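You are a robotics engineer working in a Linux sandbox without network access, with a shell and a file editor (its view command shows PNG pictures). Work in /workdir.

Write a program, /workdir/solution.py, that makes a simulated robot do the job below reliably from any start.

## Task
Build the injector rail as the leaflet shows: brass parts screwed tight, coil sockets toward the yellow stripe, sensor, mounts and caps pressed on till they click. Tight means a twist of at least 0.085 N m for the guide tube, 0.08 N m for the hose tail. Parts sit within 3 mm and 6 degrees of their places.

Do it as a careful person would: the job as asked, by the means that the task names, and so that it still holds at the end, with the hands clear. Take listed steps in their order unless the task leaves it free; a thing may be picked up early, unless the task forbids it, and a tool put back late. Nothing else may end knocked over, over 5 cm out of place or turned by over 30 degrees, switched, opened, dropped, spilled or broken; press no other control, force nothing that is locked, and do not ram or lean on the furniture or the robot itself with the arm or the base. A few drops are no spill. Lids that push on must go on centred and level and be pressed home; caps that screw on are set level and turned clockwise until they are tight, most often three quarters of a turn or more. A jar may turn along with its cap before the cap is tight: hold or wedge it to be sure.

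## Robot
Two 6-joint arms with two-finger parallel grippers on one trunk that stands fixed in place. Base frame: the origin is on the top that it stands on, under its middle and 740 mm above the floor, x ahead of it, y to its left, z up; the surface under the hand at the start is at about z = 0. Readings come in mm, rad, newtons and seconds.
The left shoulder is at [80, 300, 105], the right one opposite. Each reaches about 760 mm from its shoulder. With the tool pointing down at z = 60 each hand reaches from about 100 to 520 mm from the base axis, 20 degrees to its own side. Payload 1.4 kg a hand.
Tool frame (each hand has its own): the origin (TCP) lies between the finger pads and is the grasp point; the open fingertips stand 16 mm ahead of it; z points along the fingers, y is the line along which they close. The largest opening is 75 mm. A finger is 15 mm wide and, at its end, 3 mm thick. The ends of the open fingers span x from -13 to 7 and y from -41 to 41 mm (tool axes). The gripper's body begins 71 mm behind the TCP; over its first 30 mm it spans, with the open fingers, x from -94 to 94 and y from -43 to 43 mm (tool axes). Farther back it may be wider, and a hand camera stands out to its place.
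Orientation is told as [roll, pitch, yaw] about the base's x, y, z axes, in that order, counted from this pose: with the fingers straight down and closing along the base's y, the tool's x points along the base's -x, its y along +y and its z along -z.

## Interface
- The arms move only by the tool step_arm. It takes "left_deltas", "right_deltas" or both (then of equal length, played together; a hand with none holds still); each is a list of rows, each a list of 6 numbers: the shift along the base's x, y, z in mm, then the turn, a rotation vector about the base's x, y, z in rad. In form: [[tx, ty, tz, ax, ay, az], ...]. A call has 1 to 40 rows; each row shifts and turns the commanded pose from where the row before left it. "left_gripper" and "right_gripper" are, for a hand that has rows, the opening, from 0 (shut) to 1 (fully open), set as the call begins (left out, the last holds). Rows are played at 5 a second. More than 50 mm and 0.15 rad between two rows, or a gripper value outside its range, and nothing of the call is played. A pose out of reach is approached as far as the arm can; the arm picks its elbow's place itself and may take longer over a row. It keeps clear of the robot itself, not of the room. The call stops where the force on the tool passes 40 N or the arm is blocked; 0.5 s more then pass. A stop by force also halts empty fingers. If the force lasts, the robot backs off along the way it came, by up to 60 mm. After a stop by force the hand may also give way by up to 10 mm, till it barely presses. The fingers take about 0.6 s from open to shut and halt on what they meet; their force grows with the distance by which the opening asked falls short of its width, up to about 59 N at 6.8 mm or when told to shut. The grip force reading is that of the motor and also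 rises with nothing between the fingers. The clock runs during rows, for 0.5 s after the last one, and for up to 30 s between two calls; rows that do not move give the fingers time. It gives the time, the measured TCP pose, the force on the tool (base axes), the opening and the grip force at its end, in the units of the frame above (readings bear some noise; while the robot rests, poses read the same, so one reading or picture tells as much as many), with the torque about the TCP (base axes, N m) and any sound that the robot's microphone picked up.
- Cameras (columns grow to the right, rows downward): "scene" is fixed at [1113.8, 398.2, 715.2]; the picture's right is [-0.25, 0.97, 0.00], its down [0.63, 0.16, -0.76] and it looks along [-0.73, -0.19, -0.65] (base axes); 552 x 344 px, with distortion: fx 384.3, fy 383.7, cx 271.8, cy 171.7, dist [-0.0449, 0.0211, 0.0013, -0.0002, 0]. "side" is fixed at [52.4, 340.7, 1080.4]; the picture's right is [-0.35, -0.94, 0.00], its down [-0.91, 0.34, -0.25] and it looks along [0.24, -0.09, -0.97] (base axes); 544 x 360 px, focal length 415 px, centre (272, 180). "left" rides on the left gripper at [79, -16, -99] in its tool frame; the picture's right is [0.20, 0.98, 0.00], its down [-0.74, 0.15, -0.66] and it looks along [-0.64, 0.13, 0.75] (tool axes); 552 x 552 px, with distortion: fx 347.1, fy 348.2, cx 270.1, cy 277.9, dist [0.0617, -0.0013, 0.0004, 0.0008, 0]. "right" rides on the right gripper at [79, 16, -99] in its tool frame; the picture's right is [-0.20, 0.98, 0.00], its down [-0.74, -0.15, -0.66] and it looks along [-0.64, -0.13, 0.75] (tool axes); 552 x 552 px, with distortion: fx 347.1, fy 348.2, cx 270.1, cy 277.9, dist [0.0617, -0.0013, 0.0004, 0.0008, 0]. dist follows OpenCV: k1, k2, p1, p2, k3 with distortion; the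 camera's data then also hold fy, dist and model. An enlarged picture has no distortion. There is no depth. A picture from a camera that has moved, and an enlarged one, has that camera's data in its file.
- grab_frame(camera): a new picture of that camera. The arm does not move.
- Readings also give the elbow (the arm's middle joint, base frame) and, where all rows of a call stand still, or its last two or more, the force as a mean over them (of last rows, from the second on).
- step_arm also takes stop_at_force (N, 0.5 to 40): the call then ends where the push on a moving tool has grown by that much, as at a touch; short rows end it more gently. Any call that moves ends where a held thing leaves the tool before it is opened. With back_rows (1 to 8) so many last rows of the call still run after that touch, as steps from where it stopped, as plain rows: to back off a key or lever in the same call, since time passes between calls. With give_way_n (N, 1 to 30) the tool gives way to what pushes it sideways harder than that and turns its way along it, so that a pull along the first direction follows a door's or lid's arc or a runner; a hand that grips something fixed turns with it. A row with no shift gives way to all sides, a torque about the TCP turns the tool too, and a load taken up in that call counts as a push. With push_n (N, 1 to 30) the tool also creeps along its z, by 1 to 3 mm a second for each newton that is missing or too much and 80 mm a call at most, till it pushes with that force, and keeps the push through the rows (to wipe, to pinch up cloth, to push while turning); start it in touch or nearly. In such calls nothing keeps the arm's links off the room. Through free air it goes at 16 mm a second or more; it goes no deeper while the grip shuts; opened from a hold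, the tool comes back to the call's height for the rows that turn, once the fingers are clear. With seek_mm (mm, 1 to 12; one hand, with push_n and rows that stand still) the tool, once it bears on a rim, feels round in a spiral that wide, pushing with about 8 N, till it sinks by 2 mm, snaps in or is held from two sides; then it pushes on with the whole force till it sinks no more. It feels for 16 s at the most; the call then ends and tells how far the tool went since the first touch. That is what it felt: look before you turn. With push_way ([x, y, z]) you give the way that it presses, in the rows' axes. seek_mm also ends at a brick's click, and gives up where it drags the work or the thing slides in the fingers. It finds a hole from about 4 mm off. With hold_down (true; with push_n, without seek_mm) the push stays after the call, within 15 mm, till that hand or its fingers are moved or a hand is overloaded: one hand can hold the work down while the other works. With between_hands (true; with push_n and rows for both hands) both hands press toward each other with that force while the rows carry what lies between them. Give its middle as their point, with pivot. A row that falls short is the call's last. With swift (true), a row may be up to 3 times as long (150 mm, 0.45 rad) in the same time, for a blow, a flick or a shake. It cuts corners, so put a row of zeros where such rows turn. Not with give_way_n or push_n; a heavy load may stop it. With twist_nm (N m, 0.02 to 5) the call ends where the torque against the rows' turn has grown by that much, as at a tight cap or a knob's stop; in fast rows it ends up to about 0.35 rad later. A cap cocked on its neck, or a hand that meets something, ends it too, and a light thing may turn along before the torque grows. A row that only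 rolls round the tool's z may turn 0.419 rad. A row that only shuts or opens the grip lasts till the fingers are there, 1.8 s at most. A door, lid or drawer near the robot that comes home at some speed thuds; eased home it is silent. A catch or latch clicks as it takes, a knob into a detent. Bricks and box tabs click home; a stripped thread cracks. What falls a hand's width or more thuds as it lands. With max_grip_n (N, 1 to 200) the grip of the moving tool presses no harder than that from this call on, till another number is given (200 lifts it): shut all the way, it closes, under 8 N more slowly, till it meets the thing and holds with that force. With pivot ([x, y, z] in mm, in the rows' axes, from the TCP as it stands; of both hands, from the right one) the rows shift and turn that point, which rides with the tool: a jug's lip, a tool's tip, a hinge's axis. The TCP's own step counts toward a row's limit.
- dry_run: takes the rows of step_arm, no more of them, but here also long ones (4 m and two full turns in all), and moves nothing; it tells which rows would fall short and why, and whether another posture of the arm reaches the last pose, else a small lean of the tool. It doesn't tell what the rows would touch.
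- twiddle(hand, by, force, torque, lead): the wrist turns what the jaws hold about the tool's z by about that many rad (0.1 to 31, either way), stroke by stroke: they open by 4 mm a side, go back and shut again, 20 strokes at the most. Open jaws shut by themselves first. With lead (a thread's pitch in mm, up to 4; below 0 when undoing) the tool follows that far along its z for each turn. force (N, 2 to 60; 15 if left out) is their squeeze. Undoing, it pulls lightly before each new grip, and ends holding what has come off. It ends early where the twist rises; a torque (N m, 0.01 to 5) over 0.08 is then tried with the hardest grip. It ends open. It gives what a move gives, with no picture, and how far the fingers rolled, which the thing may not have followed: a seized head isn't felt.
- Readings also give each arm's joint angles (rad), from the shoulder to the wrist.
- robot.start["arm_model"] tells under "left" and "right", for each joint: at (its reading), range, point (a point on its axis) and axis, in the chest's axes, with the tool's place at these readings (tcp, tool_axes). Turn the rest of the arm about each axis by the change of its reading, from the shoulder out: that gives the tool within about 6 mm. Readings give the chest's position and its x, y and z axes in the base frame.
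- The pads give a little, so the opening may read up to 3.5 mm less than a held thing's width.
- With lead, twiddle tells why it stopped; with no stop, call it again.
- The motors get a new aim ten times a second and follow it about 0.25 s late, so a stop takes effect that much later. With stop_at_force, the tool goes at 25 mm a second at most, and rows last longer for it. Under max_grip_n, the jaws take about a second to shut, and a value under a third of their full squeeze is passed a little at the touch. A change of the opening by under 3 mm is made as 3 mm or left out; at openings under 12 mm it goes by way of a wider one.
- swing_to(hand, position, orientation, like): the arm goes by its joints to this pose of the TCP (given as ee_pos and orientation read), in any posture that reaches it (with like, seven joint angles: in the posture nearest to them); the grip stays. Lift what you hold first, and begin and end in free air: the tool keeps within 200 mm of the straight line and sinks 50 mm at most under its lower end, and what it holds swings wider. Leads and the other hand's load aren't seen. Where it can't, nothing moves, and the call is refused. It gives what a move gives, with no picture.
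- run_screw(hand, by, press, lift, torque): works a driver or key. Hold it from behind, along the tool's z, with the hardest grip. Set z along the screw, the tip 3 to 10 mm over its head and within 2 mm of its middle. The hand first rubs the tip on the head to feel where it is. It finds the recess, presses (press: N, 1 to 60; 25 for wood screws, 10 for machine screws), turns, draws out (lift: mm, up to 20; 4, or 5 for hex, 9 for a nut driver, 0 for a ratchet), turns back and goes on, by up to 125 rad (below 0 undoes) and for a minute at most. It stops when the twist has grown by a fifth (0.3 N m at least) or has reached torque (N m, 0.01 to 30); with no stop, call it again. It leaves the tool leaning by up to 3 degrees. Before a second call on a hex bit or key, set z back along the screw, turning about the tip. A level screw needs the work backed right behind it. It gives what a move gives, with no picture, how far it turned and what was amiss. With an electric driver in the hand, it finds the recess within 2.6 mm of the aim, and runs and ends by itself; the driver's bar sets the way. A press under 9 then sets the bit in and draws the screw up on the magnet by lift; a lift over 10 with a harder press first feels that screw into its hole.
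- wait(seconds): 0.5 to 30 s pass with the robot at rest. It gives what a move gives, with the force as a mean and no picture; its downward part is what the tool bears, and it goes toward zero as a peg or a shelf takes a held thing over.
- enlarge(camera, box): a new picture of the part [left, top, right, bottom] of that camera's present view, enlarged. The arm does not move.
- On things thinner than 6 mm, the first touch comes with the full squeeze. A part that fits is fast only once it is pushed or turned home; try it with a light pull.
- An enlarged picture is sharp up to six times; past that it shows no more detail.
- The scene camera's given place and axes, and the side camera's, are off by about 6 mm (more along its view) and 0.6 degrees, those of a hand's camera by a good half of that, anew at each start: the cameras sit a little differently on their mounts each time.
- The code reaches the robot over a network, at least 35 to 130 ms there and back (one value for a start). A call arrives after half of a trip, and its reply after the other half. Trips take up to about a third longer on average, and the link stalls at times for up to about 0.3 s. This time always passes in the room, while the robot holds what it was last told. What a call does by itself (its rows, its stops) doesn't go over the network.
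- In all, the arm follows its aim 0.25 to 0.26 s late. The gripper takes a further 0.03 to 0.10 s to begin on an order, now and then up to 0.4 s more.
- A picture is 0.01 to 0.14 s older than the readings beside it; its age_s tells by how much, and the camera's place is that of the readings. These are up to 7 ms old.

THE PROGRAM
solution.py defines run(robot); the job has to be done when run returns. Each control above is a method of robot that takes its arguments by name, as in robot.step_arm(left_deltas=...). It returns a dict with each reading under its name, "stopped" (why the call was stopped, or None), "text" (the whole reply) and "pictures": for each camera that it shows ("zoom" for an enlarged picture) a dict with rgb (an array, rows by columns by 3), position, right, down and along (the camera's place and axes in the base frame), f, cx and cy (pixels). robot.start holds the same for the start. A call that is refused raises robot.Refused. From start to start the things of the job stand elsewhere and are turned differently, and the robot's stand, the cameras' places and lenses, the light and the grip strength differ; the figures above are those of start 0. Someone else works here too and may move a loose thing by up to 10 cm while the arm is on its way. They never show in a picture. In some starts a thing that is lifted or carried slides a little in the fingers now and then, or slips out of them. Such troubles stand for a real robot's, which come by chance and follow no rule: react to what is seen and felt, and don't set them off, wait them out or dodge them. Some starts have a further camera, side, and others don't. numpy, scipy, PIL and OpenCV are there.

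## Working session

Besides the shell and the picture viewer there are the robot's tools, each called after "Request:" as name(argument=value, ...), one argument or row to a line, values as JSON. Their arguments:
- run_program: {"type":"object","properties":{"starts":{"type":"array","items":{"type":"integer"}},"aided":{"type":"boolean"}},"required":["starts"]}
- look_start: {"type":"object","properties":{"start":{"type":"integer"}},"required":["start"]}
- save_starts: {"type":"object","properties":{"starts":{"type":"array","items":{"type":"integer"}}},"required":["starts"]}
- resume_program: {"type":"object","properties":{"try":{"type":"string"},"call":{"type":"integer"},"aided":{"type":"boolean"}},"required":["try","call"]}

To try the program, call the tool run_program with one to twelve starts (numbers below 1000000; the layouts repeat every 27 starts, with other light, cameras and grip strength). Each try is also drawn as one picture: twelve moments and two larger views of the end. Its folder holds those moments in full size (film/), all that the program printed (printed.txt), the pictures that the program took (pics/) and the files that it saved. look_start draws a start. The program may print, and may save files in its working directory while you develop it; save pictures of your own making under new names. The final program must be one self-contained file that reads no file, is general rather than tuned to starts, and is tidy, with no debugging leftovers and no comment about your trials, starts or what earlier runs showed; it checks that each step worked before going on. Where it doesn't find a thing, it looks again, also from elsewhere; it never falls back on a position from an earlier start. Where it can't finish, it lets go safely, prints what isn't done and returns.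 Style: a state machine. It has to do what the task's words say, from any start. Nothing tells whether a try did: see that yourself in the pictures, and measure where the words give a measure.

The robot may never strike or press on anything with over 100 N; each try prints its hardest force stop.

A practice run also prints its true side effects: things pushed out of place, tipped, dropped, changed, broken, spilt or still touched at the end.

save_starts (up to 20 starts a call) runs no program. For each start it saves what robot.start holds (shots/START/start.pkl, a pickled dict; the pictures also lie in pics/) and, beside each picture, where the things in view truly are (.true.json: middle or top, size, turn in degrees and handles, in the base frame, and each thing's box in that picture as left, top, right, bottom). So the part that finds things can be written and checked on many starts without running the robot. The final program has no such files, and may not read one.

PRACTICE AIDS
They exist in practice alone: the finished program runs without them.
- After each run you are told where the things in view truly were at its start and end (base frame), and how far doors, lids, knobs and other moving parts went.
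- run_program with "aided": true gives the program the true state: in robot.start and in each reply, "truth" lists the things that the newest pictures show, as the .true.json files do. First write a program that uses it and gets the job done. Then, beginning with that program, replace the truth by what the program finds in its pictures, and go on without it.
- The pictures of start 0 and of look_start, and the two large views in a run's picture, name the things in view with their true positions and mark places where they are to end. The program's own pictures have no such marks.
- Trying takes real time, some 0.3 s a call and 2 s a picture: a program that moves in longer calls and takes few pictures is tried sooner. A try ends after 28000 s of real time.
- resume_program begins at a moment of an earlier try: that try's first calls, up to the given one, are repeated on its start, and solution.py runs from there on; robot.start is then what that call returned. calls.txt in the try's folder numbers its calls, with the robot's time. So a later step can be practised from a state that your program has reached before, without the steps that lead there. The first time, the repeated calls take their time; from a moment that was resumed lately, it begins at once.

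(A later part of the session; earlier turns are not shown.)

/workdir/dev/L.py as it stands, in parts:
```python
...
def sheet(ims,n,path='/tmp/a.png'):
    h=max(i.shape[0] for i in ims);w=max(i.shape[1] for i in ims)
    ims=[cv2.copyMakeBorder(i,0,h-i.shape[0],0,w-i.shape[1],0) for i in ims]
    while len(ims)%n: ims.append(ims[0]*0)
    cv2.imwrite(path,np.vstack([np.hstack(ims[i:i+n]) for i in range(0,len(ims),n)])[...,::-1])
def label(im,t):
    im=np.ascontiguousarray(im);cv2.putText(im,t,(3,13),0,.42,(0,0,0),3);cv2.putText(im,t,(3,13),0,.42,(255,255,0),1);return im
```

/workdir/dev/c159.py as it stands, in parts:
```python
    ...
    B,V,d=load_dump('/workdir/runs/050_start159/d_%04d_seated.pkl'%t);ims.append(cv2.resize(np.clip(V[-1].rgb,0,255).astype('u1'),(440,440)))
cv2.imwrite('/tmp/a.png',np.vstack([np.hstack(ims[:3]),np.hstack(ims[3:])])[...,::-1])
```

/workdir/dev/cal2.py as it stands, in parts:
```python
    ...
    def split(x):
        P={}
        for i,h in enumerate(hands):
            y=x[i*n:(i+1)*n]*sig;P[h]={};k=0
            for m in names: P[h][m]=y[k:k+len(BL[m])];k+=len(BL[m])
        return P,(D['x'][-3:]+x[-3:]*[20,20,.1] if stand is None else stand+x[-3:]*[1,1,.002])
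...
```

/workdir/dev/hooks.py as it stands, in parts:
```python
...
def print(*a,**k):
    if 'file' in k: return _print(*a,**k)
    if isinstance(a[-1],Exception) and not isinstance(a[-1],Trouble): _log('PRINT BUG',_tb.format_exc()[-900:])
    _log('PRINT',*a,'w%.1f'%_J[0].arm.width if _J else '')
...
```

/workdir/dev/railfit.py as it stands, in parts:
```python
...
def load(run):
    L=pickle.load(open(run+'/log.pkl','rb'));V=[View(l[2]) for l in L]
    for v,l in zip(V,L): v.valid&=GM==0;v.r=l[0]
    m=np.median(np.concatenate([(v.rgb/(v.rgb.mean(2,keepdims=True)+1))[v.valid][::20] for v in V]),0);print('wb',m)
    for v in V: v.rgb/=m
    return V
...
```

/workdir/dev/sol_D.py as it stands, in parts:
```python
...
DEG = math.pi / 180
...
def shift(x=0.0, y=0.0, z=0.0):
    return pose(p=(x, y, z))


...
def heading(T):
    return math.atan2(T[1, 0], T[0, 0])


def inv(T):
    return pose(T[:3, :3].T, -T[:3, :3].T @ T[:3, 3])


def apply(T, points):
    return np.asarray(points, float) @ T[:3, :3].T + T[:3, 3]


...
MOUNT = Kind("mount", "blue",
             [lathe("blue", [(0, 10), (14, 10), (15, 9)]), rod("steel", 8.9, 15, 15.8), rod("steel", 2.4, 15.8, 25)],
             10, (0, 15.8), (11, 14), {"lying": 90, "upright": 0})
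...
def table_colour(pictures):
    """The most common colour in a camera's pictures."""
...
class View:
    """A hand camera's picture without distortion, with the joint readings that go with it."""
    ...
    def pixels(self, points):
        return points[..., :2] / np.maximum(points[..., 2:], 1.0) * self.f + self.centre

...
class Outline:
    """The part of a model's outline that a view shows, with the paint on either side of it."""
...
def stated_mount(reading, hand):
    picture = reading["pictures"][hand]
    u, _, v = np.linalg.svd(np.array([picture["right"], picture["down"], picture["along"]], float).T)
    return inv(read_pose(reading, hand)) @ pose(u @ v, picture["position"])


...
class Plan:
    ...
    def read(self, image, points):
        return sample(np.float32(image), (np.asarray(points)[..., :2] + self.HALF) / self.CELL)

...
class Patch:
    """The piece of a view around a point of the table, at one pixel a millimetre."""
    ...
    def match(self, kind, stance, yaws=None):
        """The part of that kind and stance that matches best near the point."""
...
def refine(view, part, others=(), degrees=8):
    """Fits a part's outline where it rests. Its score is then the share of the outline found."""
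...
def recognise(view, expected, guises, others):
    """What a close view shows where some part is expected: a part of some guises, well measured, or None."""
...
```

View /workdir/runs/051_start181/film.png

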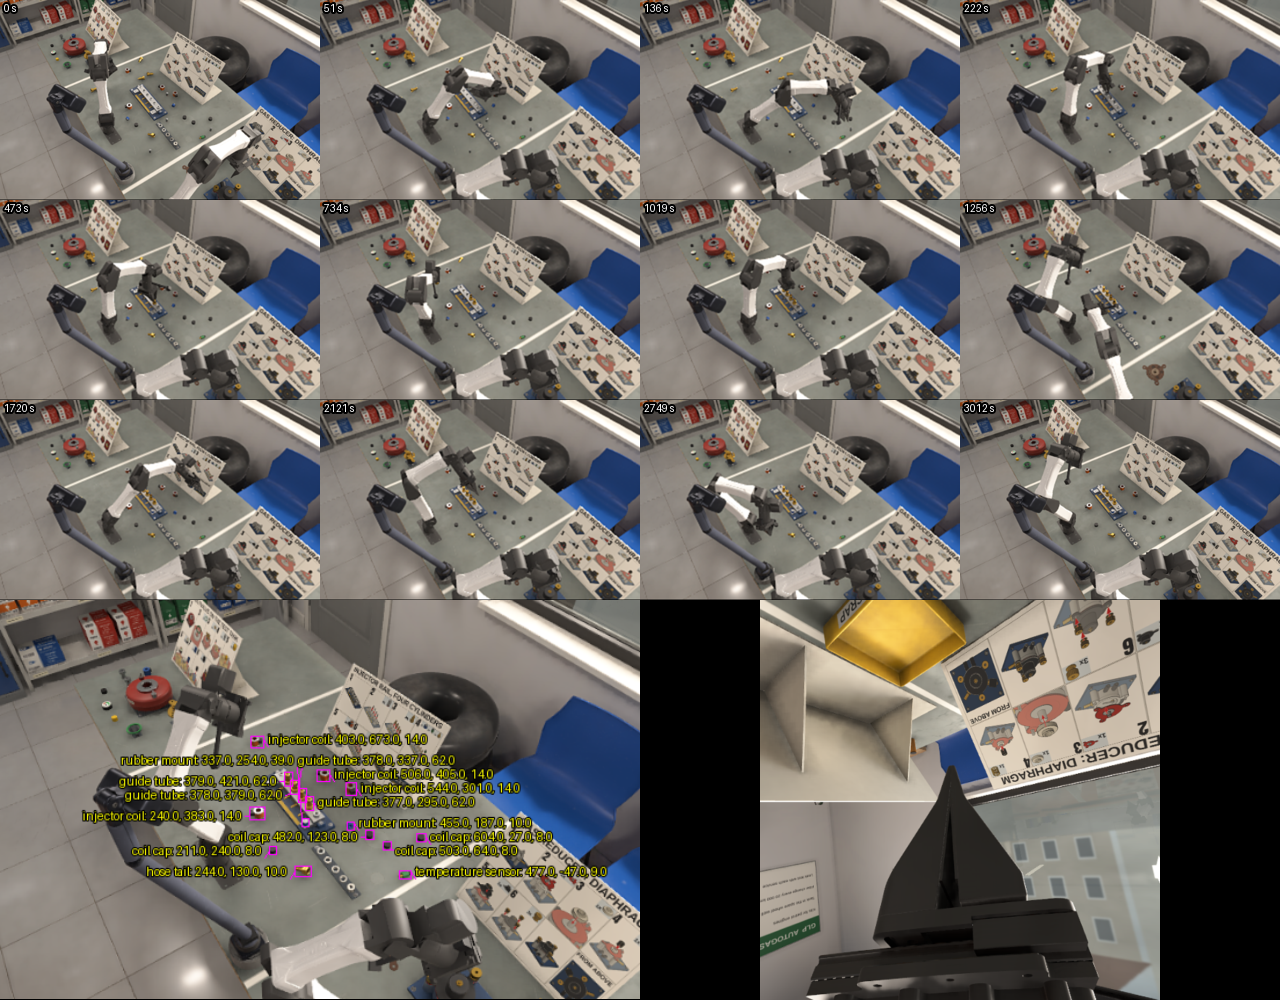

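```bash
cd /workdir && cat runs/051_start181/pics/998_left.json; echo; cat > dev/c181.py <<'E'
import json,glob,numpy as np,cv2
R='/workdir/runs/051_start181/'
calls={int(l.split()[0]):l.split() for l in open(R+'calls.txt') if l[0].isdigit()}
P=np.array([455,187,10.]);ims=[]
for f in sorted(glob.glob(R+'pics/*.json'),key=lambda f:int(f.split('/')[-1].split('_')[0])):
    n=int(f.split('/')[-1].split('_')[0]);j=json.load(open(f))
    if 'position' not in j or 'scene' in f or 'side' in f: continue
    d=P-j['position'];x,y,z=(d@j[k] for k in('right','down','along'))
    if z<50: continue
    u,v=x/z*j['f']+j['cx'],y/z*j['f']+j['cy']
    im=cv2.imread(f[:-5]+'.png')
    if not(10<u<im.shape[1]-10 and 10<v<im.shape[0]-10): continue
    t=float(calls[n][1]) if n in calls else 0
    if t<950 and t>60: continue
    h=55*j['f']/z;k=64/h
    c=cv2.warpAffine(im,np.float32([[k,0,-(u-h)*k],[0,k,-(v-h)*k]]),(128,128),flags=cv2.INTER_AREA)
    cv2.putText(c,'%d %s %d'%(n,f.split('_')[-1][0],t),(2,11),0,.4,(0,255,255),1);ims.append(c)
print(len(ims));ims=ims[:90]
while len(ims)%10: ims.append(ims[0]*0)
cv2.imwrite('/tmp/a.png',np.vstack([np.hstack(ims[i:i+10]) for i in range(0,len(ims),10)]))
E
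python dev/c181.py; cat src/g_bench.py
```

```text
{"position": [194.7, 132.1, 160.7], "right": [-0.9458, 0.3085, -0.1018], "down": [0.046, 0.4376, 0.898], "along": [0.3215, 0.8446, -0.4281], "f": 347.1, "cx": 270.1, "cy": 277.9, "fy": 348.2, "dist": [0.0617, -0.0013, 0.0004, 0.0008, 0], "model": "radial", "age_s": 0.112}
193
# --------------------------------------------------------------------- bench

BENCH_HALF_WIDTH, BENCH_DEPTH = 520.0, (-350.0, 450.0)
FLOORS = {"brass": 0.1, "blue": 0.12, "green": 0.1, "orange": 0.04, "black": 0.25, "steel": 0.012}
GUESSED = 2000.0  # the distance from which a part counts as seen where it is only expected
LEAST_SCORE = {"brass": 0.4, "blue": 0.4, "green": 0.35, "orange": 0.35, "black": 0.45, "steel": 0.3}


class Bench:
    """What is known to be where, in the rail's frame."""

    def __init__(self, calibration, arms):
        self.calibration, self.arms = calibration, arms
        self.slots, self.parts, self.leaflet = assembly(), [], None
        self.failed_poses, self.barred_poses, self.dismissed, self.shadows, self.fallen = [], [], [], [], set()

    def is_barred(self, T):
        return any(likeness(T, other) > 0.7 for other in self.barred_poses)

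    def fitted(self, without=()):
        return [(slot.kind.model, slot.seen) for slot in self.slots if slot.filled and slot not in without]

    def fixtures(self, without=()):
        return [(RAIL, np.eye(4)), (HOLDER, np.eye(4)), *self.fitted(without)]

    def robot_blocks(self):
        stand = self.calibration.stand()
        uprights = MAST + [(*arm_base(hand)[:2], 48, 140) for hand in HANDS]
        return [block(stand, (x, x), (y, y), (0, top), radius) for x, y, radius, top in uprights]

    def parked_balls(self, arm):
        q = park_posture(arm.hand)
        balls = np.concatenate([link_balls(q, arm.hand), [(*apply(forward(q, arm.hand), (-20, 0, -70)), 110)]])
        return np.column_stack([apply(arm.base, balls[:, :3]), balls[:, 3]])

    def tall_blocks(self, arm):
        """The robot with its other arm parked, the leaflet with a berth round its top, and the neighbours' benches."""
        blocks = self.robot_blocks()
        for other in self.arms:
            if other is not arm:
                blocks += [pillar(x, y, r, z + r, z - r) for x, y, z, r in self.parked_balls(other)]
        if self.leaflet is None:
            blocks.append(block(np.eye(4), (170, 500), (-330, 330), (0, 280)))
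        else:
            sheet = self.leaflet @ pose(ry(28 * DEG))
            blocks += [block(sheet, (2, 18), (-214, 214), (0, 200)), block(sheet, (-10, 30), (-226, 226), (200, 318))]
            blocks.append(block(self.leaflet, (90, 200), (-150, 150), (0, 160)))
        for side in (1, -1):
            beyond = sorted((side * BENCH_HALF_WIDTH, side * 1200))
            blocks += [block(np.eye(4), (-150, 0), beyond, (0, 90)), block(np.eye(4), (0, 500), beyond, (0, 290))]
        return blocks

    def sighted(self):
        """The parts to keep clear of: not those only expected, nor faint ones where a close look showed nothing."""
        return [part for part in self.parts if part.seen_from < GUESSED and not any(
            part.score < 0.6 and other.kind is part.kind and overlap(other, part) for other in self.shadows)]

    def blocks(self, arm, without=()):
        things = self.fixtures(without) + [(part.kind.model, part.pose) for part in self.sighted() if part not in without]
        return self.tall_blocks(arm) + [b for model, T in things for b in blocks_of(model, T)]

    def prepare(self, view):
        """Gives a view its camera's pose, and marks where it shows the open table."""
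        view.camera = self.calibration.camera(view)
        things = [(RAIL, np.eye(4)), *self.fitted()] + ([] if self.leaflet is None else [(LEAFLET, self.leaflet)])
        solids = [apply(T, corners) for model, T in things for corners in model.corners]
        for T, half, radius in self.robot_blocks():
            solids.append(apply(inv(T), rod("", radius, -half[2], half[2], sides=12)[1]))
        view.open = view.valid & ~view.cover(solids, inv(view.camera), round(view.f / 170))
        return view

    def find_leaflet(self, views):
        self.leaflet = None
        place = Plan([self.prepare(view) for view in views]).leaflet()
        if place is not None:
            turns = np.arange(-4.5, 5, 1.5) * DEG
            for steps in ((range(-11, 20, 3), [0], turns), ((-3, 0, 3), range(-180, 181, 3), turns[2:-2]),
                          (range(-4, 5, 2), range(-6, 7, 2), turns / 3)):
                place = max((place @ flat(*step) for step in itertools.product(*steps)),
                            key=lambda T: leaflet_fit(views, T))
            self.leaflet = place @ shift(-4)

    def guises(self, paint):
        """The kinds and stances in which loose parts of some paint may still be found."""
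        return [(kind, stance) for kind in KINDS for stance in kind.stances
                if kind.paint == paint and (stance not in kind.rare or kind in self.fallen)
                and any(slot.kind is kind and not slot.filled for slot in self.slots)]

    def within_reach(self, point):
        behind_leaflet = self.leaflet is not None and abs(apply(inv(self.leaflet), point) - (260, 0, 0)).max() < 215
        return (abs(point[1]) < BENCH_HALF_WIDTH - 15 and BENCH_DEPTH[0] < point[0] < BENCH_DEPTH[1] and not behind_leaflet
                and apply(inv(self.calibration.stand()), point)[0] > -50
                and min(norm(point - arm.shoulder) for arm in self.arms) < 820)

    def lookouts(self):
        """Places all over the bench, so that close views of them show all of it."""
        points = np.array([(x, y, 10.0) for x in range(-260, 401, 150) for y in range(-425, 426, 170)])
        room = distances(self.tall_blocks(self.arms[0]), points)
        return [point for point in points[room > 10] if self.within_reach(point)]

    def detect(self, views):
        """The parts that some views show."""
        plan, found = Plan(views), []
        for paint, floor in FLOORS.items():
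            points = [np.array([x, y, 0.0]) for x, y in plan.peaks(paint, floor)] if self.guises(paint) else []
            points = [point for point in points if self.within_reach(point) and not (
                paint in ("steel", "black") and distances(blocks_of(HOLDER, np.eye(4)), point[None])[0] < 5)]
            doubtful = [part for part in found if part.kind is CAP and part.score < 0.7]
            free = (point for point in points if all(
                norm(part.centre[:2] - point[:2]) > part.kind.radius + 11 for part in found if part not in doubtful))
            for point in itertools.islice(free, 45):
                part = identify(views, point, self.guises(paint))
                if part and part.score > LEAST_SCORE[paint]:
                    rivals = [other for other in found if overlap(part, other)]
                    if all(other in doubtful and outranks(part, other) for other in rivals):
                        found = [other for other in found if other not in rivals] + [part]
        return found

    def update(self, views):
        """Takes in what some views show: parts that have come, moved or gone."""
        found = self.detect(views)
        for known in list(self.parts):
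            guises = [guise for guise in self.guises(known.kind.paint) if guise[0] is known.kind]
            if not guises:
                self.forget(known)
            elif not any(part.kind is known.kind and overlap(known, part) for part in found):
                again = identify(views, known.place[:3, 3], guises)
                if again and again.score < 0.45 * known.score and again.seen_from < known.seen_from + 130:
                    self.forget(known)
        for part in found:
            if all(outranks(part, known) for known in self.parts if overlap(known, part)):
                self.enter(part)

    def enter(self, part):
        """Notes a part in place of those that were thought to be there."""
        mistakes = sum(other.kind is part.kind and norm(other.centre - part.centre) < 16 for other in self.dismissed)
        part.setbacks = max(part.setbacks, 2 * mistakes)
        for known in self.parts:
            if overlap(known, part):
                self.forget(known)
                part.setbacks = max(part.setbacks, known.setbacks * (known.kind is part.kind))
        self.parts.append(part)

    def forget(self, part):
        self.parts = [other for other in self.parts if other is not part]

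    def free_spots(self, arms, toward, without):
        """A few places on the table with room around them, in easy reach of some arms, the best first."""
        points = np.array([(x, y, 2.0) for x in range(-240, 241, 20) for y in range(-420, 421, 20)])
        plates = [block(arm.base @ shift(*arm_base(arm.hand)[:2]), (-40, 40), (-105, 105), (0, 4)) for arm in self.arms]
        room = distances(self.blocks(arms[0], without), points)
        score = np.minimum(room, 85) - np.linalg.norm(points[:, :2] - toward[:2], axis=1) / 14
        score -= np.maximum(150 - distances(self.tall_blocks(arms[0]), points + 140 * UP), 0) * 0.5
        score[(room < 35) | (distances(plates, points) < 30)] = -np.inf
        for arm in arms:
            reach = np.linalg.norm(points[:, :2] - arm.shoulder[:2], axis=1)
            score -= np.maximum(np.abs(reach - 310) - 70, 0) * 0.7
        spots = []
        while len(spots) < 7 and score.max() > -100:
            spots.append(points[score.argmax(), :2])
            score[np.linalg.norm(points[:, :2] - spots[-1], axis=1) < 75] = -np.inf
        return spots


def outranks(new, old):
    """Whether a new sighting counts for more than another at its place. A plunger in the shade may pass for a cap."""
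    if new.kind is old.kind:
        return new.seen_from < old.seen_from + 130
    return new.score - 0.12 * (new.kind is CAP) > old.score - 0.12 * (old.kind is CAP)


def overlap(a, b):
    """Whether two parts would stand in each other's room."""
    if norm(a.centre[:2] - b.centre[:2]) > 55:
        return False
    a, b = sorted((a, b), key=lambda part: part.kind.length)
    room = distances(blocks_of(b.kind.model, b.pose), np.array([(*a.centre[:2], b.centre[2])]))[0]
    return room < a.kind.radius + (3 if a.kind is PLUNGER and b.kind is not PLUNGER else -3)
```

View /tmp/a.png

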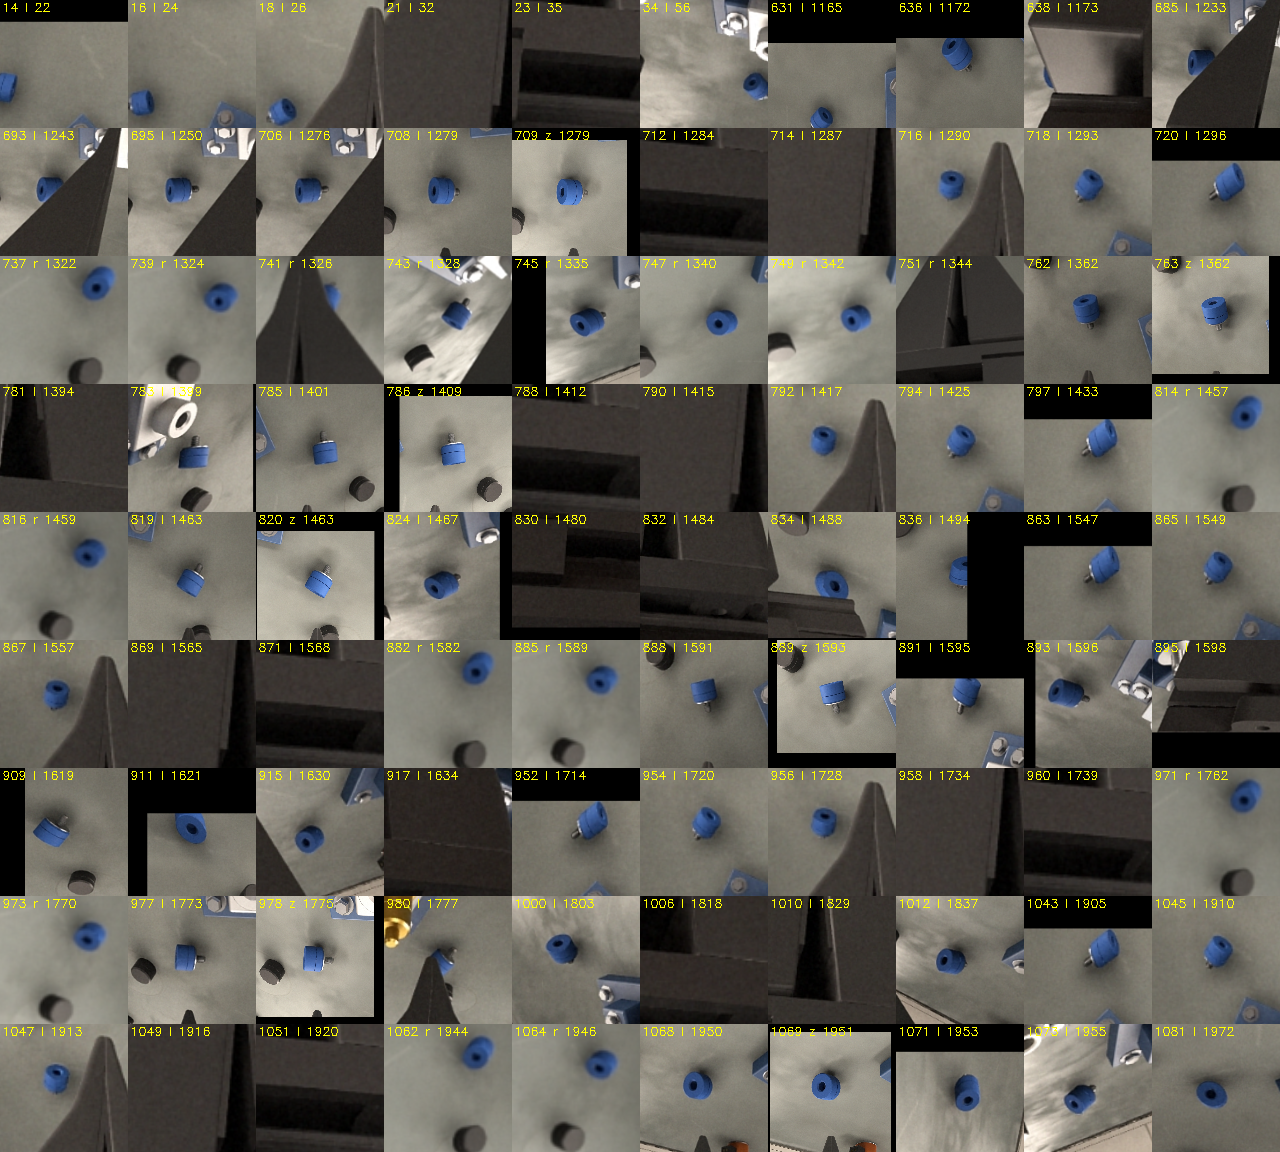

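```bash
cd /workdir && sed -n 1,240p src/d_find.py
```

```text
# ------------------------------------------------------------- finding parts

class Plan:
    """A map of the bench, drawn from views: where each paint shows, and small sharp shapes."""

    PAINTS = ("brass", "blue", "green", "orange", "black")
    CELL, HALF = 2.0, 540.0

    def __init__(self, views):
        cell = self.CELL
        size = (round(2 * self.HALF / cell),) * 2
        sums, self.seen = np.zeros((len(self.PAINTS) + 2, *size), np.float32), np.zeros(size, np.float32)
        for view in views:
            to_camera = inv(view.camera) @ shift(-self.HALF, -self.HALF, 11)
            lens = np.array([[view.f, 0, view.centre[0]], [0, view.f, view.centre[1]], [0, 0, 1]])
            H = lens @ (to_camera[:3, [0, 1, 3]] * [cell, cell, 1])

            def laid_flat(image):
                return cv2.warpPerspective(np.float32(image), H, size, flags=cv2.INTER_LINEAR | cv2.WARP_INVERSE_MAP,
                                           borderMode=cv2.BORDER_REPLICATE)
            uv = np.stack(np.meshgrid(*(np.linspace(0, n - 1, 24) for n in view.size)), -1)
            steep = cv2.resize(np.maximum(-(view.rays(uv) @ view.camera[2, :3]), 0), view.size)
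            ahead = np.add.outer(H[2, 1] * np.arange(size[1]), H[2, 0] * np.arange(size[0])) + H[2, 2] > 0
            weight = np.pad(np.where(view.open & (steep > 0.4), steep ** 4, 0)[1:-1, 1:-1], 1)
            weight = laid_flat(weight) * ahead
            blur = max(0.4, 0.4 * cell * view.f / view.camera[2, 3])
            logs = laid_flat(cv2.GaussianBlur(view.logs, (0, 0), blur))
            paper = np.clip(logs @ np.float32([7.1, -6.9, 0.1]), -1.0, 1.0)
            logs -= cv2.resize(cv2.medianBlur(np.uint8(np.clip(logs[::4, ::4].mean(2) * 80 + 160, 0, 255)), 13)
                               / 80 - 2, size)[..., None].astype(np.float32)
            dx, dy = (cv2.Sobel(logs @ CONTRAST, -1, *d) / 8 for d in ((1, 0), (0, 1)))
            inner = cv2.erode(np.uint8(weight > 0), np.ones((5, 5)))
            xx, xy, yy = (cv2.GaussianBlur(p.sum(2) * inner, (0, 0), 5 / cell) for p in (dx * dx, dx * dy, dy * dy))
            sharp = np.sqrt(np.maximum((xx + yy) / 2 - np.hypot((xx - yy) / 2, xy), 0))
            sums += np.array([*map(shades(logs).get, self.PAINTS), sharp, paper]) * weight
            self.seen += weight
        self.maps = dict(zip((*self.PAINTS, "steel", "paper"), sums / (self.seen + 0.01)))

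    def read(self, image, points):
        return sample(np.float32(image), (np.asarray(points)[..., :2] + self.HALF) / self.CELL)

    def peaks(self, paint, floor):
        """Places where a paint is thickest, best first."""
        image = self.maps[paint]
        if paint != "steel":
            image = cv2.GaussianBlur(image, (0, 0), (8 if paint in ("brass", "orange") else 5) / self.CELL)
        top = cv2.dilate(image, np.ones((2 * round(11 / self.CELL) + 1,) * 2))
        rows, columns = np.nonzero((image >= top) & (image > floor))
        return [np.array([columns[i], rows[i]]) * self.CELL - self.HALF for i in np.argsort(-image[rows, columns])]

    def best_place(self, image, points, judge, xs, ys, yaws):
        """The place of a pattern of points on a map that a judge of the values there likes best."""
        centres, best = np.array(list(itertools.product(xs, ys)), float), (-np.inf, None)
        for yaw in np.array(yaws) * DEG:
            score = judge(self.read(image, centres[:, None] + np.array(points) @ rz(yaw)[:2, :2].T))
            if score.max() > best[0]:
                best = (score.max(), flat(*centres[score.argmax()], yaw))
        return best

    def leaflet(self):
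        """The place of the middle of the leaflet's lower edge; its x points away from the reader."""
        pairs = [((d, y), (-d, y)) for y in range(-200, 201, 20) for d in (8, 18)]
        pairs += [((d, s * 200), (d, s * 240)) for s in (1, -1) for d in range(10, 50, 6)]
        score, place = self.best_place(self.maps["paper"], np.reshape(pairs, (-1, 2)),
                                       lambda v: np.minimum(v[:, ::2] - v[:, 1::2], 0.4).mean(1),
                                       range(120, 380, 4), range(-160, 161, 8), range(-30, 31, 2))
        return place if score > 0.1 else None


def leaflet_fit(views, place):
    """How sharply some views show the lower edge and the sides of a leaflet in some place."""
    T, total = place @ pose(ry(30 * DEG)), 0.0
    edges = [((0, y, z), (0, y, z + 60)) for y in (-210, 210) for z in (5, 65, 125)]
    edges += [((0, y, 2), (0, y + 100, 2)) for y in (-200, -100, 0, 100)]
    points = apply(T, np.array([np.linspace(*edge, 12) for edge in edges]))
    for view in views:
        near = apply(inv(view.camera), points)
        uv = view.pixels(near)
        across = (uv[:, -1:] - uv[:, :1])[..., ::-1] * [1, -1]
        across *= 3 / (np.linalg.norm(across, axis=2, keepdims=True) + 1e-9)
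        step = (sample(view.logs, uv + across) - sample(view.logs, uv - across)) @ CONTRAST
        shown = view.sees(uv) & (near[..., 2] > 50)
        total += np.minimum(np.linalg.norm(np.median(step * shown[..., None], axis=1), axis=1), 0.25).sum()
    return total


def directed(kind, stance):
    """Whether it matters how a part is turned on the table."""
    return stance in LYING or kind is COIL


class Part:
    """A loose part.

    place: a frame on the ground under its middle; score: how well the pictures matched; seen_from: from how far.
    """

    def __init__(self, kind, stance, place, score=1.0, seen_from=200.0):
        self.kind, self.stance, self.place, self.score, self.seen_from = kind, stance, place, score, seen_from
        self.setbacks = self.clarity = 0
        self.pose = place @ kind.stances[stance]
        self.centre = apply(self.pose, (0, 0, kind.length / 2))


def in_holder(kind):
    """The parts of some kind that could stand in the holder's rings."""
    ys, z = {PLUNGER: (RING_YS[:4], 4), SENSOR: (RING_YS[4:], 5)}.get(kind, ([], 0))
    return [Part(kind, "upright", shift(RING_X, y, z), 0.42) for y in ys]


def over_holder(part):
    return abs(part.centre[0] - RING_X) < part.kind.radius + 8 and abs(part.centre[1] - RING_YS[2]) < 108


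def plausible(part):
    """A part as it was seen, or standing in the holder if it was seen there; None if it can't be there."""
    if not over_holder(part):
        return part
    for standing in in_holder(part.kind):
        if abs(standing.centre[1] - part.centre[1]) < 15:
            return Part(part.kind, "upright", standing.place, part.score, part.seen_from)
    return None


def edge_field(logs):
    """Edges as vectors of twice their angle, so that it doesn't matter which side is the brighter."""
    dx, dy = (cv2.Sobel(logs @ CONTRAST, -1, *d) / 8 for d in ((1, 0), (0, 1)))
    a, b = (dx * dx - dy * dy).sum(2), 2 * (dx * dy).sum(2)
    size = np.hypot(a, b) + 1e-9
    return [c * np.minimum(np.sqrt(size) / 0.07, 1) / size for c in (a, b)]


class Patch:
    """The piece of a view around a point of the table, at one pixel a millimetre."""

    HALF = 36

    def __init__(self, view, point, reach):
        self.view, self.point, self.reach = view, np.array(point, float), round(reach)
        self.to_camera = inv(view.camera)
        place = apply(self.to_camera, self.point + 10 * UP)
        self.uv, self.scale = view.pixels(place), view.f / max(place[2], 20)
        steps = np.arange(-self.HALF - self.reach, self.HALF + self.reach + 1) * self.scale
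        uv = self.uv + np.stack(np.meshgrid(steps, steps), -1)
        shown = np.float32(view.sees(uv, view.open))
        logs = sample(cv2.blur(view.logs, (round(self.scale) | 1,) * 2), uv)
        if shown.any():
            logs -= np.median(logs.mean(2)[shown > 0])
        self.shades = {paint: shade * shown for paint, shade in shades(logs).items()}
        self.edges = [e * shown for e in edge_field(logs)]

    def spots(self, T, points):
        return (self.view.pixels(apply(T, points)) - self.uv) / self.scale + self.HALF

    def colour_score(self, model, T):
        labels = np.full((2 * self.HALF + 1,) * 2, 255, np.uint8)
        for k in np.argsort(-np.linalg.norm(apply(T, model.centres), axis=1)):
            cv2.fillConvexPoly(labels, cv2.convexHull(np.int32(self.spots(T, model.corners[k]) * 8)), int(k), shift=3)
        around = cv2.dilate(np.uint8(labels < 255), np.ones((9, 9))) * (labels == 255)
        score, area = 0.0, 0.0
        for paint in self.shades.keys() & set(model.paints):
            own = np.float32(np.isin(labels, np.flatnonzero(model.paints == paint)))
            pattern = own - around * min(1.0, 2 * own.sum() / (around.sum() + 1))
            score = score + cv2.matchTemplate(self.shades[paint], np.float32(pattern), cv2.TM_CCORR)
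            area += own.sum()
        return score / (area + 1) if "red" in model.paints else score / max(area, 200)

    def edge_score(self, model, T):
        outline = Outline(self.view, model, T)
        u, v = np.clip(np.rint(self.spots(T, outline.points)), 0, 2 * self.HALF).astype(int).T
        x, y = outline.normals.T
        score = 0.0
        for field, part in zip(self.edges, (x * x - y * y, 2 * x * y)):
            pattern = np.zeros((2 * self.HALF + 1,) * 2, np.float32)
            np.add.at(pattern, (v, u), part * outline.weight)
            score = score + cv2.matchTemplate(field, pattern, cv2.TM_CCORR)
        return score / (outline.weight.sum() + 3)

    def match(self, kind, stance, yaws=None):
        """The part of that kind and stance that matches best near the point."""
        if yaws is None:
            yaws = np.arange(0, 360 if directed(kind, stance) else 60 if kind.paint == "brass" else 1, 15) * DEG
        options = [(yaw, model, self.to_camera @ pose(rz(yaw), self.point) @ kind.stances[stance])
                   for yaw in yaws for model in kind.looks]
        colours = [self.colour_score(model, T) for _, model, T in options]
        top = max(colour.max() for colour in colours)
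        weights, best = (0.25, 0.85) if kind is PLUNGER else (0.6, 0.45), (-1.0, pose(p=self.point))
        for (yaw, model, T), colour in zip(options, colours):
            if kind is PLUNGER or colour.max() > max(0.1, top - 0.15):
                _, score, _, at = cv2.minMaxLoc(weights[0] * colour + weights[1] * self.edge_score(model, T))
                if score > best[0]:
                    ray = self.view.rays(self.uv + (np.array(at) - self.reach) * self.scale)
                    best = (score, pose(rz(yaw), to_level(self.view.camera, ray, self.point[2] + 10) - 10 * UP))
        return Part(kind, stance, best[1], best[0], norm(self.point - self.view.camera[:3, 3]))


def views_of(views, point):
    """The views that show the table around a point, the clearest first."""
    ring = np.array([(14, 0, 5), (-14, 0, 5), (0, 14, 5), (0, -14, 5), (0, 0, 25)]) + point
    ranked = []
    for view in views:
        place = apply(inv(view.camera), ring)
        shown = (view.sees(view.pixels(place), view.open) & (place[:, 2] > 30)).mean()
        steep = view.camera[2, 3] / norm(place[0])
        if shown > 0.5 and steep > 0.4:
            ranked.append((shown ** 2 * min(steep, 0.8) / norm(place[0]), view))
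    return [view for _, view in sorted(ranked, key=lambda pair: -pair[0])]


def identify(views, point, guises):
    """The part that best explains a spot, of some guises, each a kind and a stance."""
    views, found = views_of(views, point)[:3], []
    for leading in views:
        patch = Patch(leading, point, 20 if guises[0][0].length > 26 else 12)
        for kind, stance in guises:
            first = patch.match(kind, stance)
            yaws = heading(first.place) + np.array([-8, 0, 8] if stance in LYING else [0]) * DEG
            scores = [first.score] + [max(0.0, Patch(view, first.place[:3, 3], 6).match(kind, stance, yaws).score)
                                      for view in views if view is not leading and first.score > 0.2]
            first.score = np.mean(scores) - (0.0 if stance == next(iter(kind.stances)) else 0.1)
            found.append(first)
        if kind is PLUNGER or max(part.score for part in found) > 0.5:
            break
    return max(filter(None, map(plausible, found)), key=lambda part: part.score, default=None)


def refine(view, part, others=(), degrees=8):
    """Fits a part's outline where it rests. Its score is then the share of the outline found."""
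    stance = part.kind.stances[part.stance]
    A, reach = adjoint(inv(stance)), 2.5 * view.f / norm(part.centre - view.camera[:3, 3])
    fits = [Fit(view, model, inv(view.camera) @ part.pose, A @ spread((3, 3, 1.3), (0.6, 0.6, degrees)) @ A.T,
                reach, others) for model in part.kind.looks]
    fit = max(fits, key=lambda fit: fit.support)
    place = view.camera @ fit.pose @ inv(stance)
    return Part(part.kind, part.stance, pose(rz(heading(place)), place[:3, 3]), fit.support)


def displacement(view, part):
    """How far from its noted place a part shows in a close view, in height too; None if it doesn't show."""
    eye, distance = view.camera[:3, 3], norm(part.centre - view.camera[:3, 3])
```

```bash
cd /workdir && cat src/c_vision.py; cat dev/L.py | head -30; sed -n 690,712p runs/051_start181/calls.txt | tr '\n' ';'
```

```text
# ------------------------------------------------------------------ pictures

# For each paint: weights on the logarithms of red, green and blue (against the table's colour),
# and the values between which a pixel comes to count as that paint.
TINTS = {
    "blue": ((-1, 0, 1), 0.1, 0.7),
    "yellow": ((0.7, 0.3, -1), 0.15, 0.9),
    "brass": ((0.7, 0.3, -1), 0.15, 0.8),
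    "green": ((-0.65, 1, -0.35), 0.08, 0.5),
    "orange": ((1, -0.6, -0.4), 0.2, 0.8),
    "red": ((1, -0.6, -0.4), 0.08, 0.6),
    "black": ((-1 / 3, -1 / 3, -1 / 3), 0.05, 1.0),
}


def tint(paint, logs):
    weights, low, high = TINTS[paint]
    return np.clip((logs @ np.float32(weights) - low) / (high - low), 0, 1)


HUES = {"red": (-15, 14), "orange": (12, 37), "brass": (37, 75), "green": (110, 165), "blue": (-165, -120)}


def shades(logs):
    """For each paint, how surely each pixel shows it and no other."""
    a, b = logs @ np.float32([1, -0.5, -0.5]), logs @ np.float32([0, 0.866, -0.866])
    hue, strength = np.arctan2(b, a) / np.float32(DEG), np.clip((np.hypot(a, b) - 0.1) / 0.25, 0, 1)
    result = {paint: strength * np.clip(np.minimum(hue - low, high - hue) / 6 + 0.5, 0, 1)
              for paint, (low, high) in HUES.items()}
    result["black"] = np.clip(1 - 2 * strength, 0, 1) * np.clip((-logs.mean(-1) - 0.15) / 0.55, 0, 1)
    return result


def table_colour(pictures):
    """The most common colour in a camera's pictures."""
    pixels = np.concatenate([cv2.blur(p["rgb"], (5, 5))[4:270:8, 4::8].reshape(-1, 3) for p in pictures])
    pixels = pixels[(pixels.min(1) > 50) & (pixels.max(1) < 235)].astype(float)
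    chroma = np.log(pixels[:, [0, 2]] / pixels[:, [1]])
    centre = np.median(chroma, axis=0)
    for radius in (0.08, 0.05, 0.04, 0.04):
        distance = np.linalg.norm(chroma - centre, axis=1)
        near = distance <= max(radius, np.percentile(distance, 10))
        centre = chroma[near].mean(0)
    return np.median(pixels[near, 1]) * np.exp([centre[0], 0, centre[1]])


class View:
    """A hand camera's picture without distortion, with the joint readings that go with it."""

    def __init__(self, picture, hand, q, width, table):
        self.hand, self.q, self.width = hand, q, width
        self.f, self.centre = float(picture["f"]), np.array([picture["cx"], picture["cy"]], float) - 0.5
        rgb = np.float32(picture["rgb"]) * np.float32(128 / table)
        self.size = rgb.shape[1::-1]
        self.inside = np.ones(rgb.shape[:2], bool)
        if picture.get("dist") is not None:
            plain = np.array([[self.f, 0, self.centre[0]], [0, self.f, self.centre[1]], [0, 0, 1]])
            lens = plain.copy()
            lens[1, 1] = picture.get("fy", self.f)
            u, v = cv2.initUndistortRectifyMap(lens, np.array(picture["dist"], float), None, plain,
                                               self.size, cv2.CV_32FC1)
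            rgb = np.maximum(cv2.remap(rgb, u, v, cv2.INTER_CUBIC, borderMode=cv2.BORDER_REPLICATE), 0)
            self.inside = (u > 0) & (v > 0) & (u < self.size[0] - 1) & (v < self.size[1] - 1)
        self.rgb = cv2.GaussianBlur(rgb, (0, 0), 0.7)
        self.valid = self.open = self.inside
        self.logs = np.log((self.rgb + 10) / 138)

    def pixels(self, points):
        return points[..., :2] / np.maximum(points[..., 2:], 1.0) * self.f + self.centre

    def rays(self, uv):
        xy = (np.asarray(uv, float) - self.centre) / self.f
        rays = np.concatenate([xy, np.ones_like(xy[..., :1])], axis=-1)
        return rays / np.linalg.norm(rays, axis=-1, keepdims=True)

    def sees(self, uv, mask=None):
        u, v = np.rint(np.clip(uv, -5, 5000)).astype(int).T
        ok = (u >= 0) & (v >= 0) & (u < self.size[0]) & (v < self.size[1])
        return (ok & (self.valid if mask is None else mask)[v * ok, u * ok]).T

    def cover(self, solids, T, grow=0):
        """The pixels that convex solids cover; T is their pose in the camera's frame."""
        mask = np.zeros(self.inside.shape, np.uint8)
        for corners in solids:
            points = apply(T, corners)
            front, back = points[points[:, 2] >= 10], points[points[:, 2] < 10]
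            if len(front) and len(back):
                share = (front[:, None, 2:] - 10) / (front[:, None, 2:] - back[None, :, 2:])
                front = np.concatenate([front, (front[:, None] + share * (back - front[:, None])).reshape(-1, 3)])
            if len(front):
                cv2.fillConvexPoly(mask, cv2.convexHull(np.int32(self.pixels(front) * 8)), 1, shift=3)
        if grow:
            mask = cv2.dilate(mask, cv2.getStructuringElement(cv2.MORPH_ELLIPSE, (2 * grow + 1,) * 2))
        return mask > 0

    def hide_hand(self, mount, margin):
        self.valid = self.inside & ~self.cover(hand_solids(self.width), inv(mount), round(margin * self.f / 140))


def sample(image, uv):
    uv = np.float32(uv)
    return cv2.remap(image, uv[..., 0], uv[..., 1], cv2.INTER_LINEAR, borderMode=cv2.BORDER_REPLICATE)


def first_paint(scene, rays):
    """The distance and paint of what each ray meets first; scene lists (model, pose in the camera)."""
    distance, paint = np.full(len(rays), np.inf), np.full(len(rays), "table", "U8")
    for model, T in scene:
        t, solid = model.hit(inv(T)[:3, 3], rays @ T[:3, :3])
        paint = np.where(t < distance, model.paints[solid], paint)
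        distance = np.minimum(t, distance)
    return distance, paint


class Outline:
    """The part of a model's outline that a view shows, with the paint on either side of it."""

    def __init__(self, view, model, T, others=()):
        points, tangents, outward, solid, length = model.outline(inv(T)[:3, 3])
        place = apply(T, points)
        uv = view.pixels(place)
        along = view.pixels(apply(T, points + 0.1 * tangents)) - uv
        scale = np.linalg.norm(along, axis=1) + 1e-9
        normals = along[:, ::-1] * [1, -1] / scale[:, None]
        normals *= np.sign(((view.pixels(apply(T, points + 0.1 * outward)) - uv) * normals).sum(1))[:, None]
        own = model.paints[solid]
        keep = np.flatnonzero((place[:, 2] > 25) & view.sees(uv) & (own != "unsure"))
        scene, depth = [(model, T), *others], np.linalg.norm(place[keep], axis=1)
        probe = normals[keep] * max(1.0, 0.4 * view.f / max(25.0, norm(T[:3, 3])))
        front, _ = first_paint(scene, place[keep] / depth[:, None])
        _, inner = first_paint(scene, view.rays(uv[keep] - probe))
        _, outer = first_paint(scene, view.rays(uv[keep] + probe))
        good = (front > depth - 0.6) & (inner == own[keep]) & (outer != inner) & (outer != "unsure")
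        keep = keep[good]
        self.view, self.points, self.normals = view, points[keep], normals[keep]
        self.inner, self.outer = inner[good], outer[good]
        self.weight = np.minimum(1.0, length[keep] * scale[keep] * 10 / 3)

    def search(self, T, reach):
        """Looks for the edge across each point. Gives where it is, and how distinct (0 for none)."""
        view, n = self.view, len(self.points)
        uv = view.pixels(apply(T, self.points))
        if not n:
            return uv, np.zeros(0)
        steps = np.arange(-math.ceil(reach) - 4, math.ceil(reach) + 4.1, 0.5)
        lines = uv[:, None] + self.normals[:, None] * steps[:, None]
        rgb = sample(view.rgb, lines)
        logs = np.log((rgb + 10) / 138)
        signal = np.zeros(logs.shape[:2], np.float32)
        tinted = np.zeros(n, bool)
        for paint in TINTS:
            sign = (self.inner == paint) * 1.0 - (self.outer == paint)
            if paint == "black":
                sign[tinted] = 0
            if sign.any():
                signal += sign[:, None] * tint(paint, logs)
                tinted |= sign != 0
        fall = (signal[:, 5:-11] + signal[:, 2:-14] - signal[:, 11:-5] - signal[:, 14:-2]) / 2
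        plain = np.linalg.norm((logs[:, 5:-11] - logs[:, 11:-5]) @ CONTRAST, axis=2)
        fall = np.where(tinted[:, None], fall, np.minimum(plain, 0.6))
        seen = view.sees(lines)
        fall *= seen[:, 2:-14] & seen[:, 14:-2]
        best = (fall * np.exp(-0.5 * (steps[8:-8] / (1.2 * reach)) ** 2)).argmax(1)
        rows = np.arange(n)
        across = rgb[rows, best + 4] - rgb[rows, best + 12]
        chroma = np.isin(self.inner, CHROMATIC) | np.isin(self.outer, CHROMATIC)
        across -= 0.8 * across.mean(1, keepdims=True) * chroma[:, None]
        slope = np.maximum(np.einsum("nsk,nk->ns", rgb[:, :-2] - rgb[:, 2:], across), 0) ** 2
        slope *= np.abs(steps[1:-1] - steps[best + 8, None]) <= 2
        offset = (slope * steps[1:-1]).sum(1) / (slope.sum(1) + 1e-9)
        strength = np.clip(fall[rows, best] * 4 - 0.4, 0, 1) * (slope.sum(1) > 0)
        return uv + self.normals * offset[:, None], strength


def agreement(view, model, T, others=()):
    """How much of a model's outline has an edge within a millimetre or so, less some for the rest."""
    outline, reach = Outline(view, model, T, others), view.f / norm(T[:3, 3])
    found, strength = outline.search(T, 1.5 * reach)
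    miss = np.linalg.norm(found - view.pixels(apply(T, outline.points)), axis=1)
    return outline.weight @ (strength / (1 + (miss / reach) ** 2) - 0.4)


CHROMATIC = [paint for paint in TINTS if paint != "black"]
CONTRAST = np.float32([[0.5, 2, 1], [0.5, -2, 1], [0.5, 0, -2]])


class Fit:
    """Fits a model's outline to a view, from an expected pose in the camera and its covariance.

    pose: the fitted pose; step: from the expected pose to it; information: what the edges tell of it;
    support: the share of the outline that was found; length: how much outline there was to find.
    """

    def __init__(self, view, model, expected, covariance, reach, others=(), first=None):
        prior = np.zeros((7, 7))
        prior[:6, :6], prior[6, 6] = np.linalg.inv(covariance), 1 / 0.25 ** 2
        self.pose, self.support, self.length = expected if first is None else first, 0.0, 0.0
        x, data = np.append(gap(expected, self.pose), 0), np.zeros((7, 7))
        fine = max(2.0, 0.5 * view.f / norm(expected[:3, 3]))
        reaches = [reach * 0.62 ** k for k in range(12) if reach * 0.62 ** k > fine] + [fine, fine]
        for reach in reaches:
            outline = Outline(view, model, self.pose, others)
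            found, strength = outline.search(self.pose, reach)
            if np.count_nonzero(strength) < 5:
                self.support = 0.0
                break
            noise, points, normals = max(0.7, reach / 3), outline.points, outline.normals
            for _ in range(3):
                place = apply(self.pose, points)
                miss = ((found - view.pixels(place)) * normals).sum(1) - x[6]
                g = np.column_stack([normals, -(normals * place[:, :2]).sum(1) / place[:, 2]])
                g = (g * view.f / place[:, 2:]) @ self.pose[:3, :3]
                J = np.column_stack([g, np.cross(points, g), np.ones(len(g))])
                weight = outline.weight * strength / (noise ** 2 + 2 * miss ** 2)
                data = J.T @ (J * weight[:, None])
                d = np.linalg.solve(data + prior, J.T @ (weight * miss) - prior @ x)
                self.pose = self.pose @ small(d[:6])
                x = np.append(gap(expected, self.pose), x[6] + d[6])
            self.length = outline.weight.sum()
            self.support = (outline.weight * strength / (1 + (2 * miss / fine) ** 4)).sum() / self.length
        self.step, self.surprise = x[:6], math.sqrt(x[:6] @ prior[:6, :6] @ x[:6])
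        self.information = data[:6, :6] - np.outer(data[:6, 6], data[6, :6]) / (data[6, 6] + prior[6, 6])
        self.covariance = covariance


def absorb(P, J, fit):
    """A Kalman step for a state with covariance P, on which the fitted pose depends by J."""
    S, H, C = fit.covariance, fit.information, P @ J.T
    P = P - C @ H @ np.linalg.solve(np.eye(6) + S @ H, C.T)
    return C @ np.linalg.solve(S, fit.step), (P + P.T) / 2


import glob,pickle,time,sys,json
for _f in sorted(glob.glob(__import__('os').environ.get('SRC','/workdir/src')+'/[a-x]_*.py')): exec(compile(open(_f).read(),_f,'exec'))
np.set_printoptions(precision=2,suppress=True,linewidth=170)
def start_of(s): return pickle.load(open(f'/workdir/shots/{s}/start.pkl','rb'))
def load_survey(s,run=None):
    L=pickle.load(open(glob.glob(f'/workdir/runs/{run or "*"}_start{s}/log.pkl')[0],'rb'))
    if len(L[0])==3: L=[('left',l[0],None,l[2]) for l in L]
    cal=Calibration(start_of(s));tc={h:table_colour([l[3] for l in L if l[0]==h]) for h in set(l[0] for l in L)};V=[]
    for h,r,_,p in L:
        v=View(p,h,inverse(read_pose(r,h),h),r[h+'_gripper_width'],tc[h]);v.hide_hand(cal.mount(h),6);v.r=r;V.append(v)
    return V,cal
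def drawfit(v,fit,k=1,im=None):
    if im is None: im=cv2.resize(np.clip(v.rgb*(.6+.4*v.valid[...,None]),0,255),None,fx=k,fy=k,interpolation=cv2.INTER_CUBIC).clip(0,255).astype('u1')
    if fit is not None and hasattr(fit,'outline'):
        for u,e,st in zip(v.pixels(apply(fit.pose,fit.outline.points)),fit.miss,fit.strength):
            cv2.circle(im,tuple(np.int32((u+.5)*k)),1 if k>1 else 0,(0,255,0) if abs(e)<1 and st>.3 else (255,0,0) if st>.3 else (255,0,255),-1)
    return im
def sheet(ims,n,path='/tmp/a.png'):
    h=max(i.shape[0] for i in ims);w=max(i.shape[1] for i in ims)
    ims=[cv2.copyMakeBorder(i,0,h-i.shape[0],0,w-i.shape[1],0) for i in ims]
    while len(ims)%n: ims.append(ims[0]*0)
    cv2.imwrite(path,np.vstack([np.hstack(ims[i:i+n]) for i in range(0,len(ims),n)])[...,::-1])
def label(im,t):
    im=np.ascontiguousarray(im);cv2.putText(im,t,(3,13),0,.42,(0,0,0),3);cv2.putText(im,t,(3,13),0,.42,(255,255,0),1);return im
690 1238.3 s grab_frame;691 1240.2 s step_arm;692 1240.3 s grab_frame;693 1243.9 s step_arm;694 1244.0 s grab_frame;695 1250.6 s step_arm;696 1250.7 s grab_frame;697 1253.2 s step_arm;698 1253.3 s grab_frame;699 1255.9 s step_arm;700 1256.0 s grab_frame;701 1266.7 s step_arm;702 1268.7 s step_arm;703 1272.0 s step_arm;704 1272.1 s grab_frame;705 1272.4 s enlarge;706 1276.0 s step_arm;707 1276.1 s grab_frame;708 1279.0 s step_arm;709 1279.1 s grab_frame;710 1281.5 s step_arm;711 1281.6 s grab_frame;712 1284.1 s step_arm;
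```

```bash
cd /workdir && cat > dev/c181b.py <<'E'
exec(open('/workdir/dev/L.py').read())
R='/workdir/runs/051_start181/pics/'
def pic(n):
    f=glob.glob(R+'%03d_*.json'%n)[0];j=json.load(open(f));j['rgb']=cv2.imread(f[:-5]+'.png')[...,::-1];return j
tab=table_colour([pic(n) for n in (14,16,18,21,23,34)]);print(tab);ims=[]
for n in (709,763,786,820,889,978,1069):
    p=pic(n);v=View(p,'left',None,0,tab);C=np.eye(4);C[:3,:3]=np.array([p['right'],p['down'],p['along']]).T;C[:3,3]=p['position']
    U,_,Vt=np.linalg.svd(C[:3,:3]);C[:3,:3]=U@Vt
    v.camera=shift(-367,-358)@C;g=[(MOUNT,'lying'),(MOUNT,'upright')]
    e=Patch(v,np.array([88,-171,0.]),25).match(MOUNT,'lying');r=refine(v,e);f=recognise(v,e,g,[])
    uv=v.pixels(apply(inv(v.camera),apply(e.pose,(0,0,6))));l=v.logs[int(uv[1]),int(uv[0])]
    print(n,e.centre,'match %.2f yaw %.0f refine %.2f z %.1f'%(e.score,heading(e.place)/DEG,r.score,r.place[2,3]),f and f.stance,'hue %.0f'%(math.atan2(l@[0,.866,-.866],l@[1,-.5,-.5])/DEG))
    im=np.clip(v.rgb,0,255).astype('u1').copy();T=inv(v.camera)@r.pose
    for u in v.pixels(apply(T,Outline(v,MOUNT.model,T).points)): cv2.circle(im,tuple(np.int32(u)),1,(255,0,0),-1)
    ims.append(label(cv2.resize(im,(330,330)),str(n)))
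sheet(ims,4)
E
python dev/c181b.py
```

```text
[139.78 136.   123.97]
709 [  92.92 -176.75   10.  ] match 0.82 yaw 0 refine 0.27 z 0.1 None hue -146
763 [  91.2  -179.77   10.  ] match 0.83 yaw -15 refine 0.28 z -0.8 None hue -145
786 [  88.8  -185.64   10.  ] match 0.69 yaw -105 refine 0.25 z 1.6 None hue -145
820 [  86.8  -183.33   10.  ] match 0.75 yaw -105 refine 0.38 z 1.4 None hue -145
889 [  81.53 -184.32   10.  ] match 0.72 yaw -105 refine 0.27 z 1.4 None hue -144
978 [  81.03 -175.66   10.  ] match 0.71 yaw 165 refine 0.12 z -0.8 None hue -145
1069 [  92.1  -170.83   10.  ] match 0.82 yaw 75 refine 0.30 z 1.3 None hue -141
```

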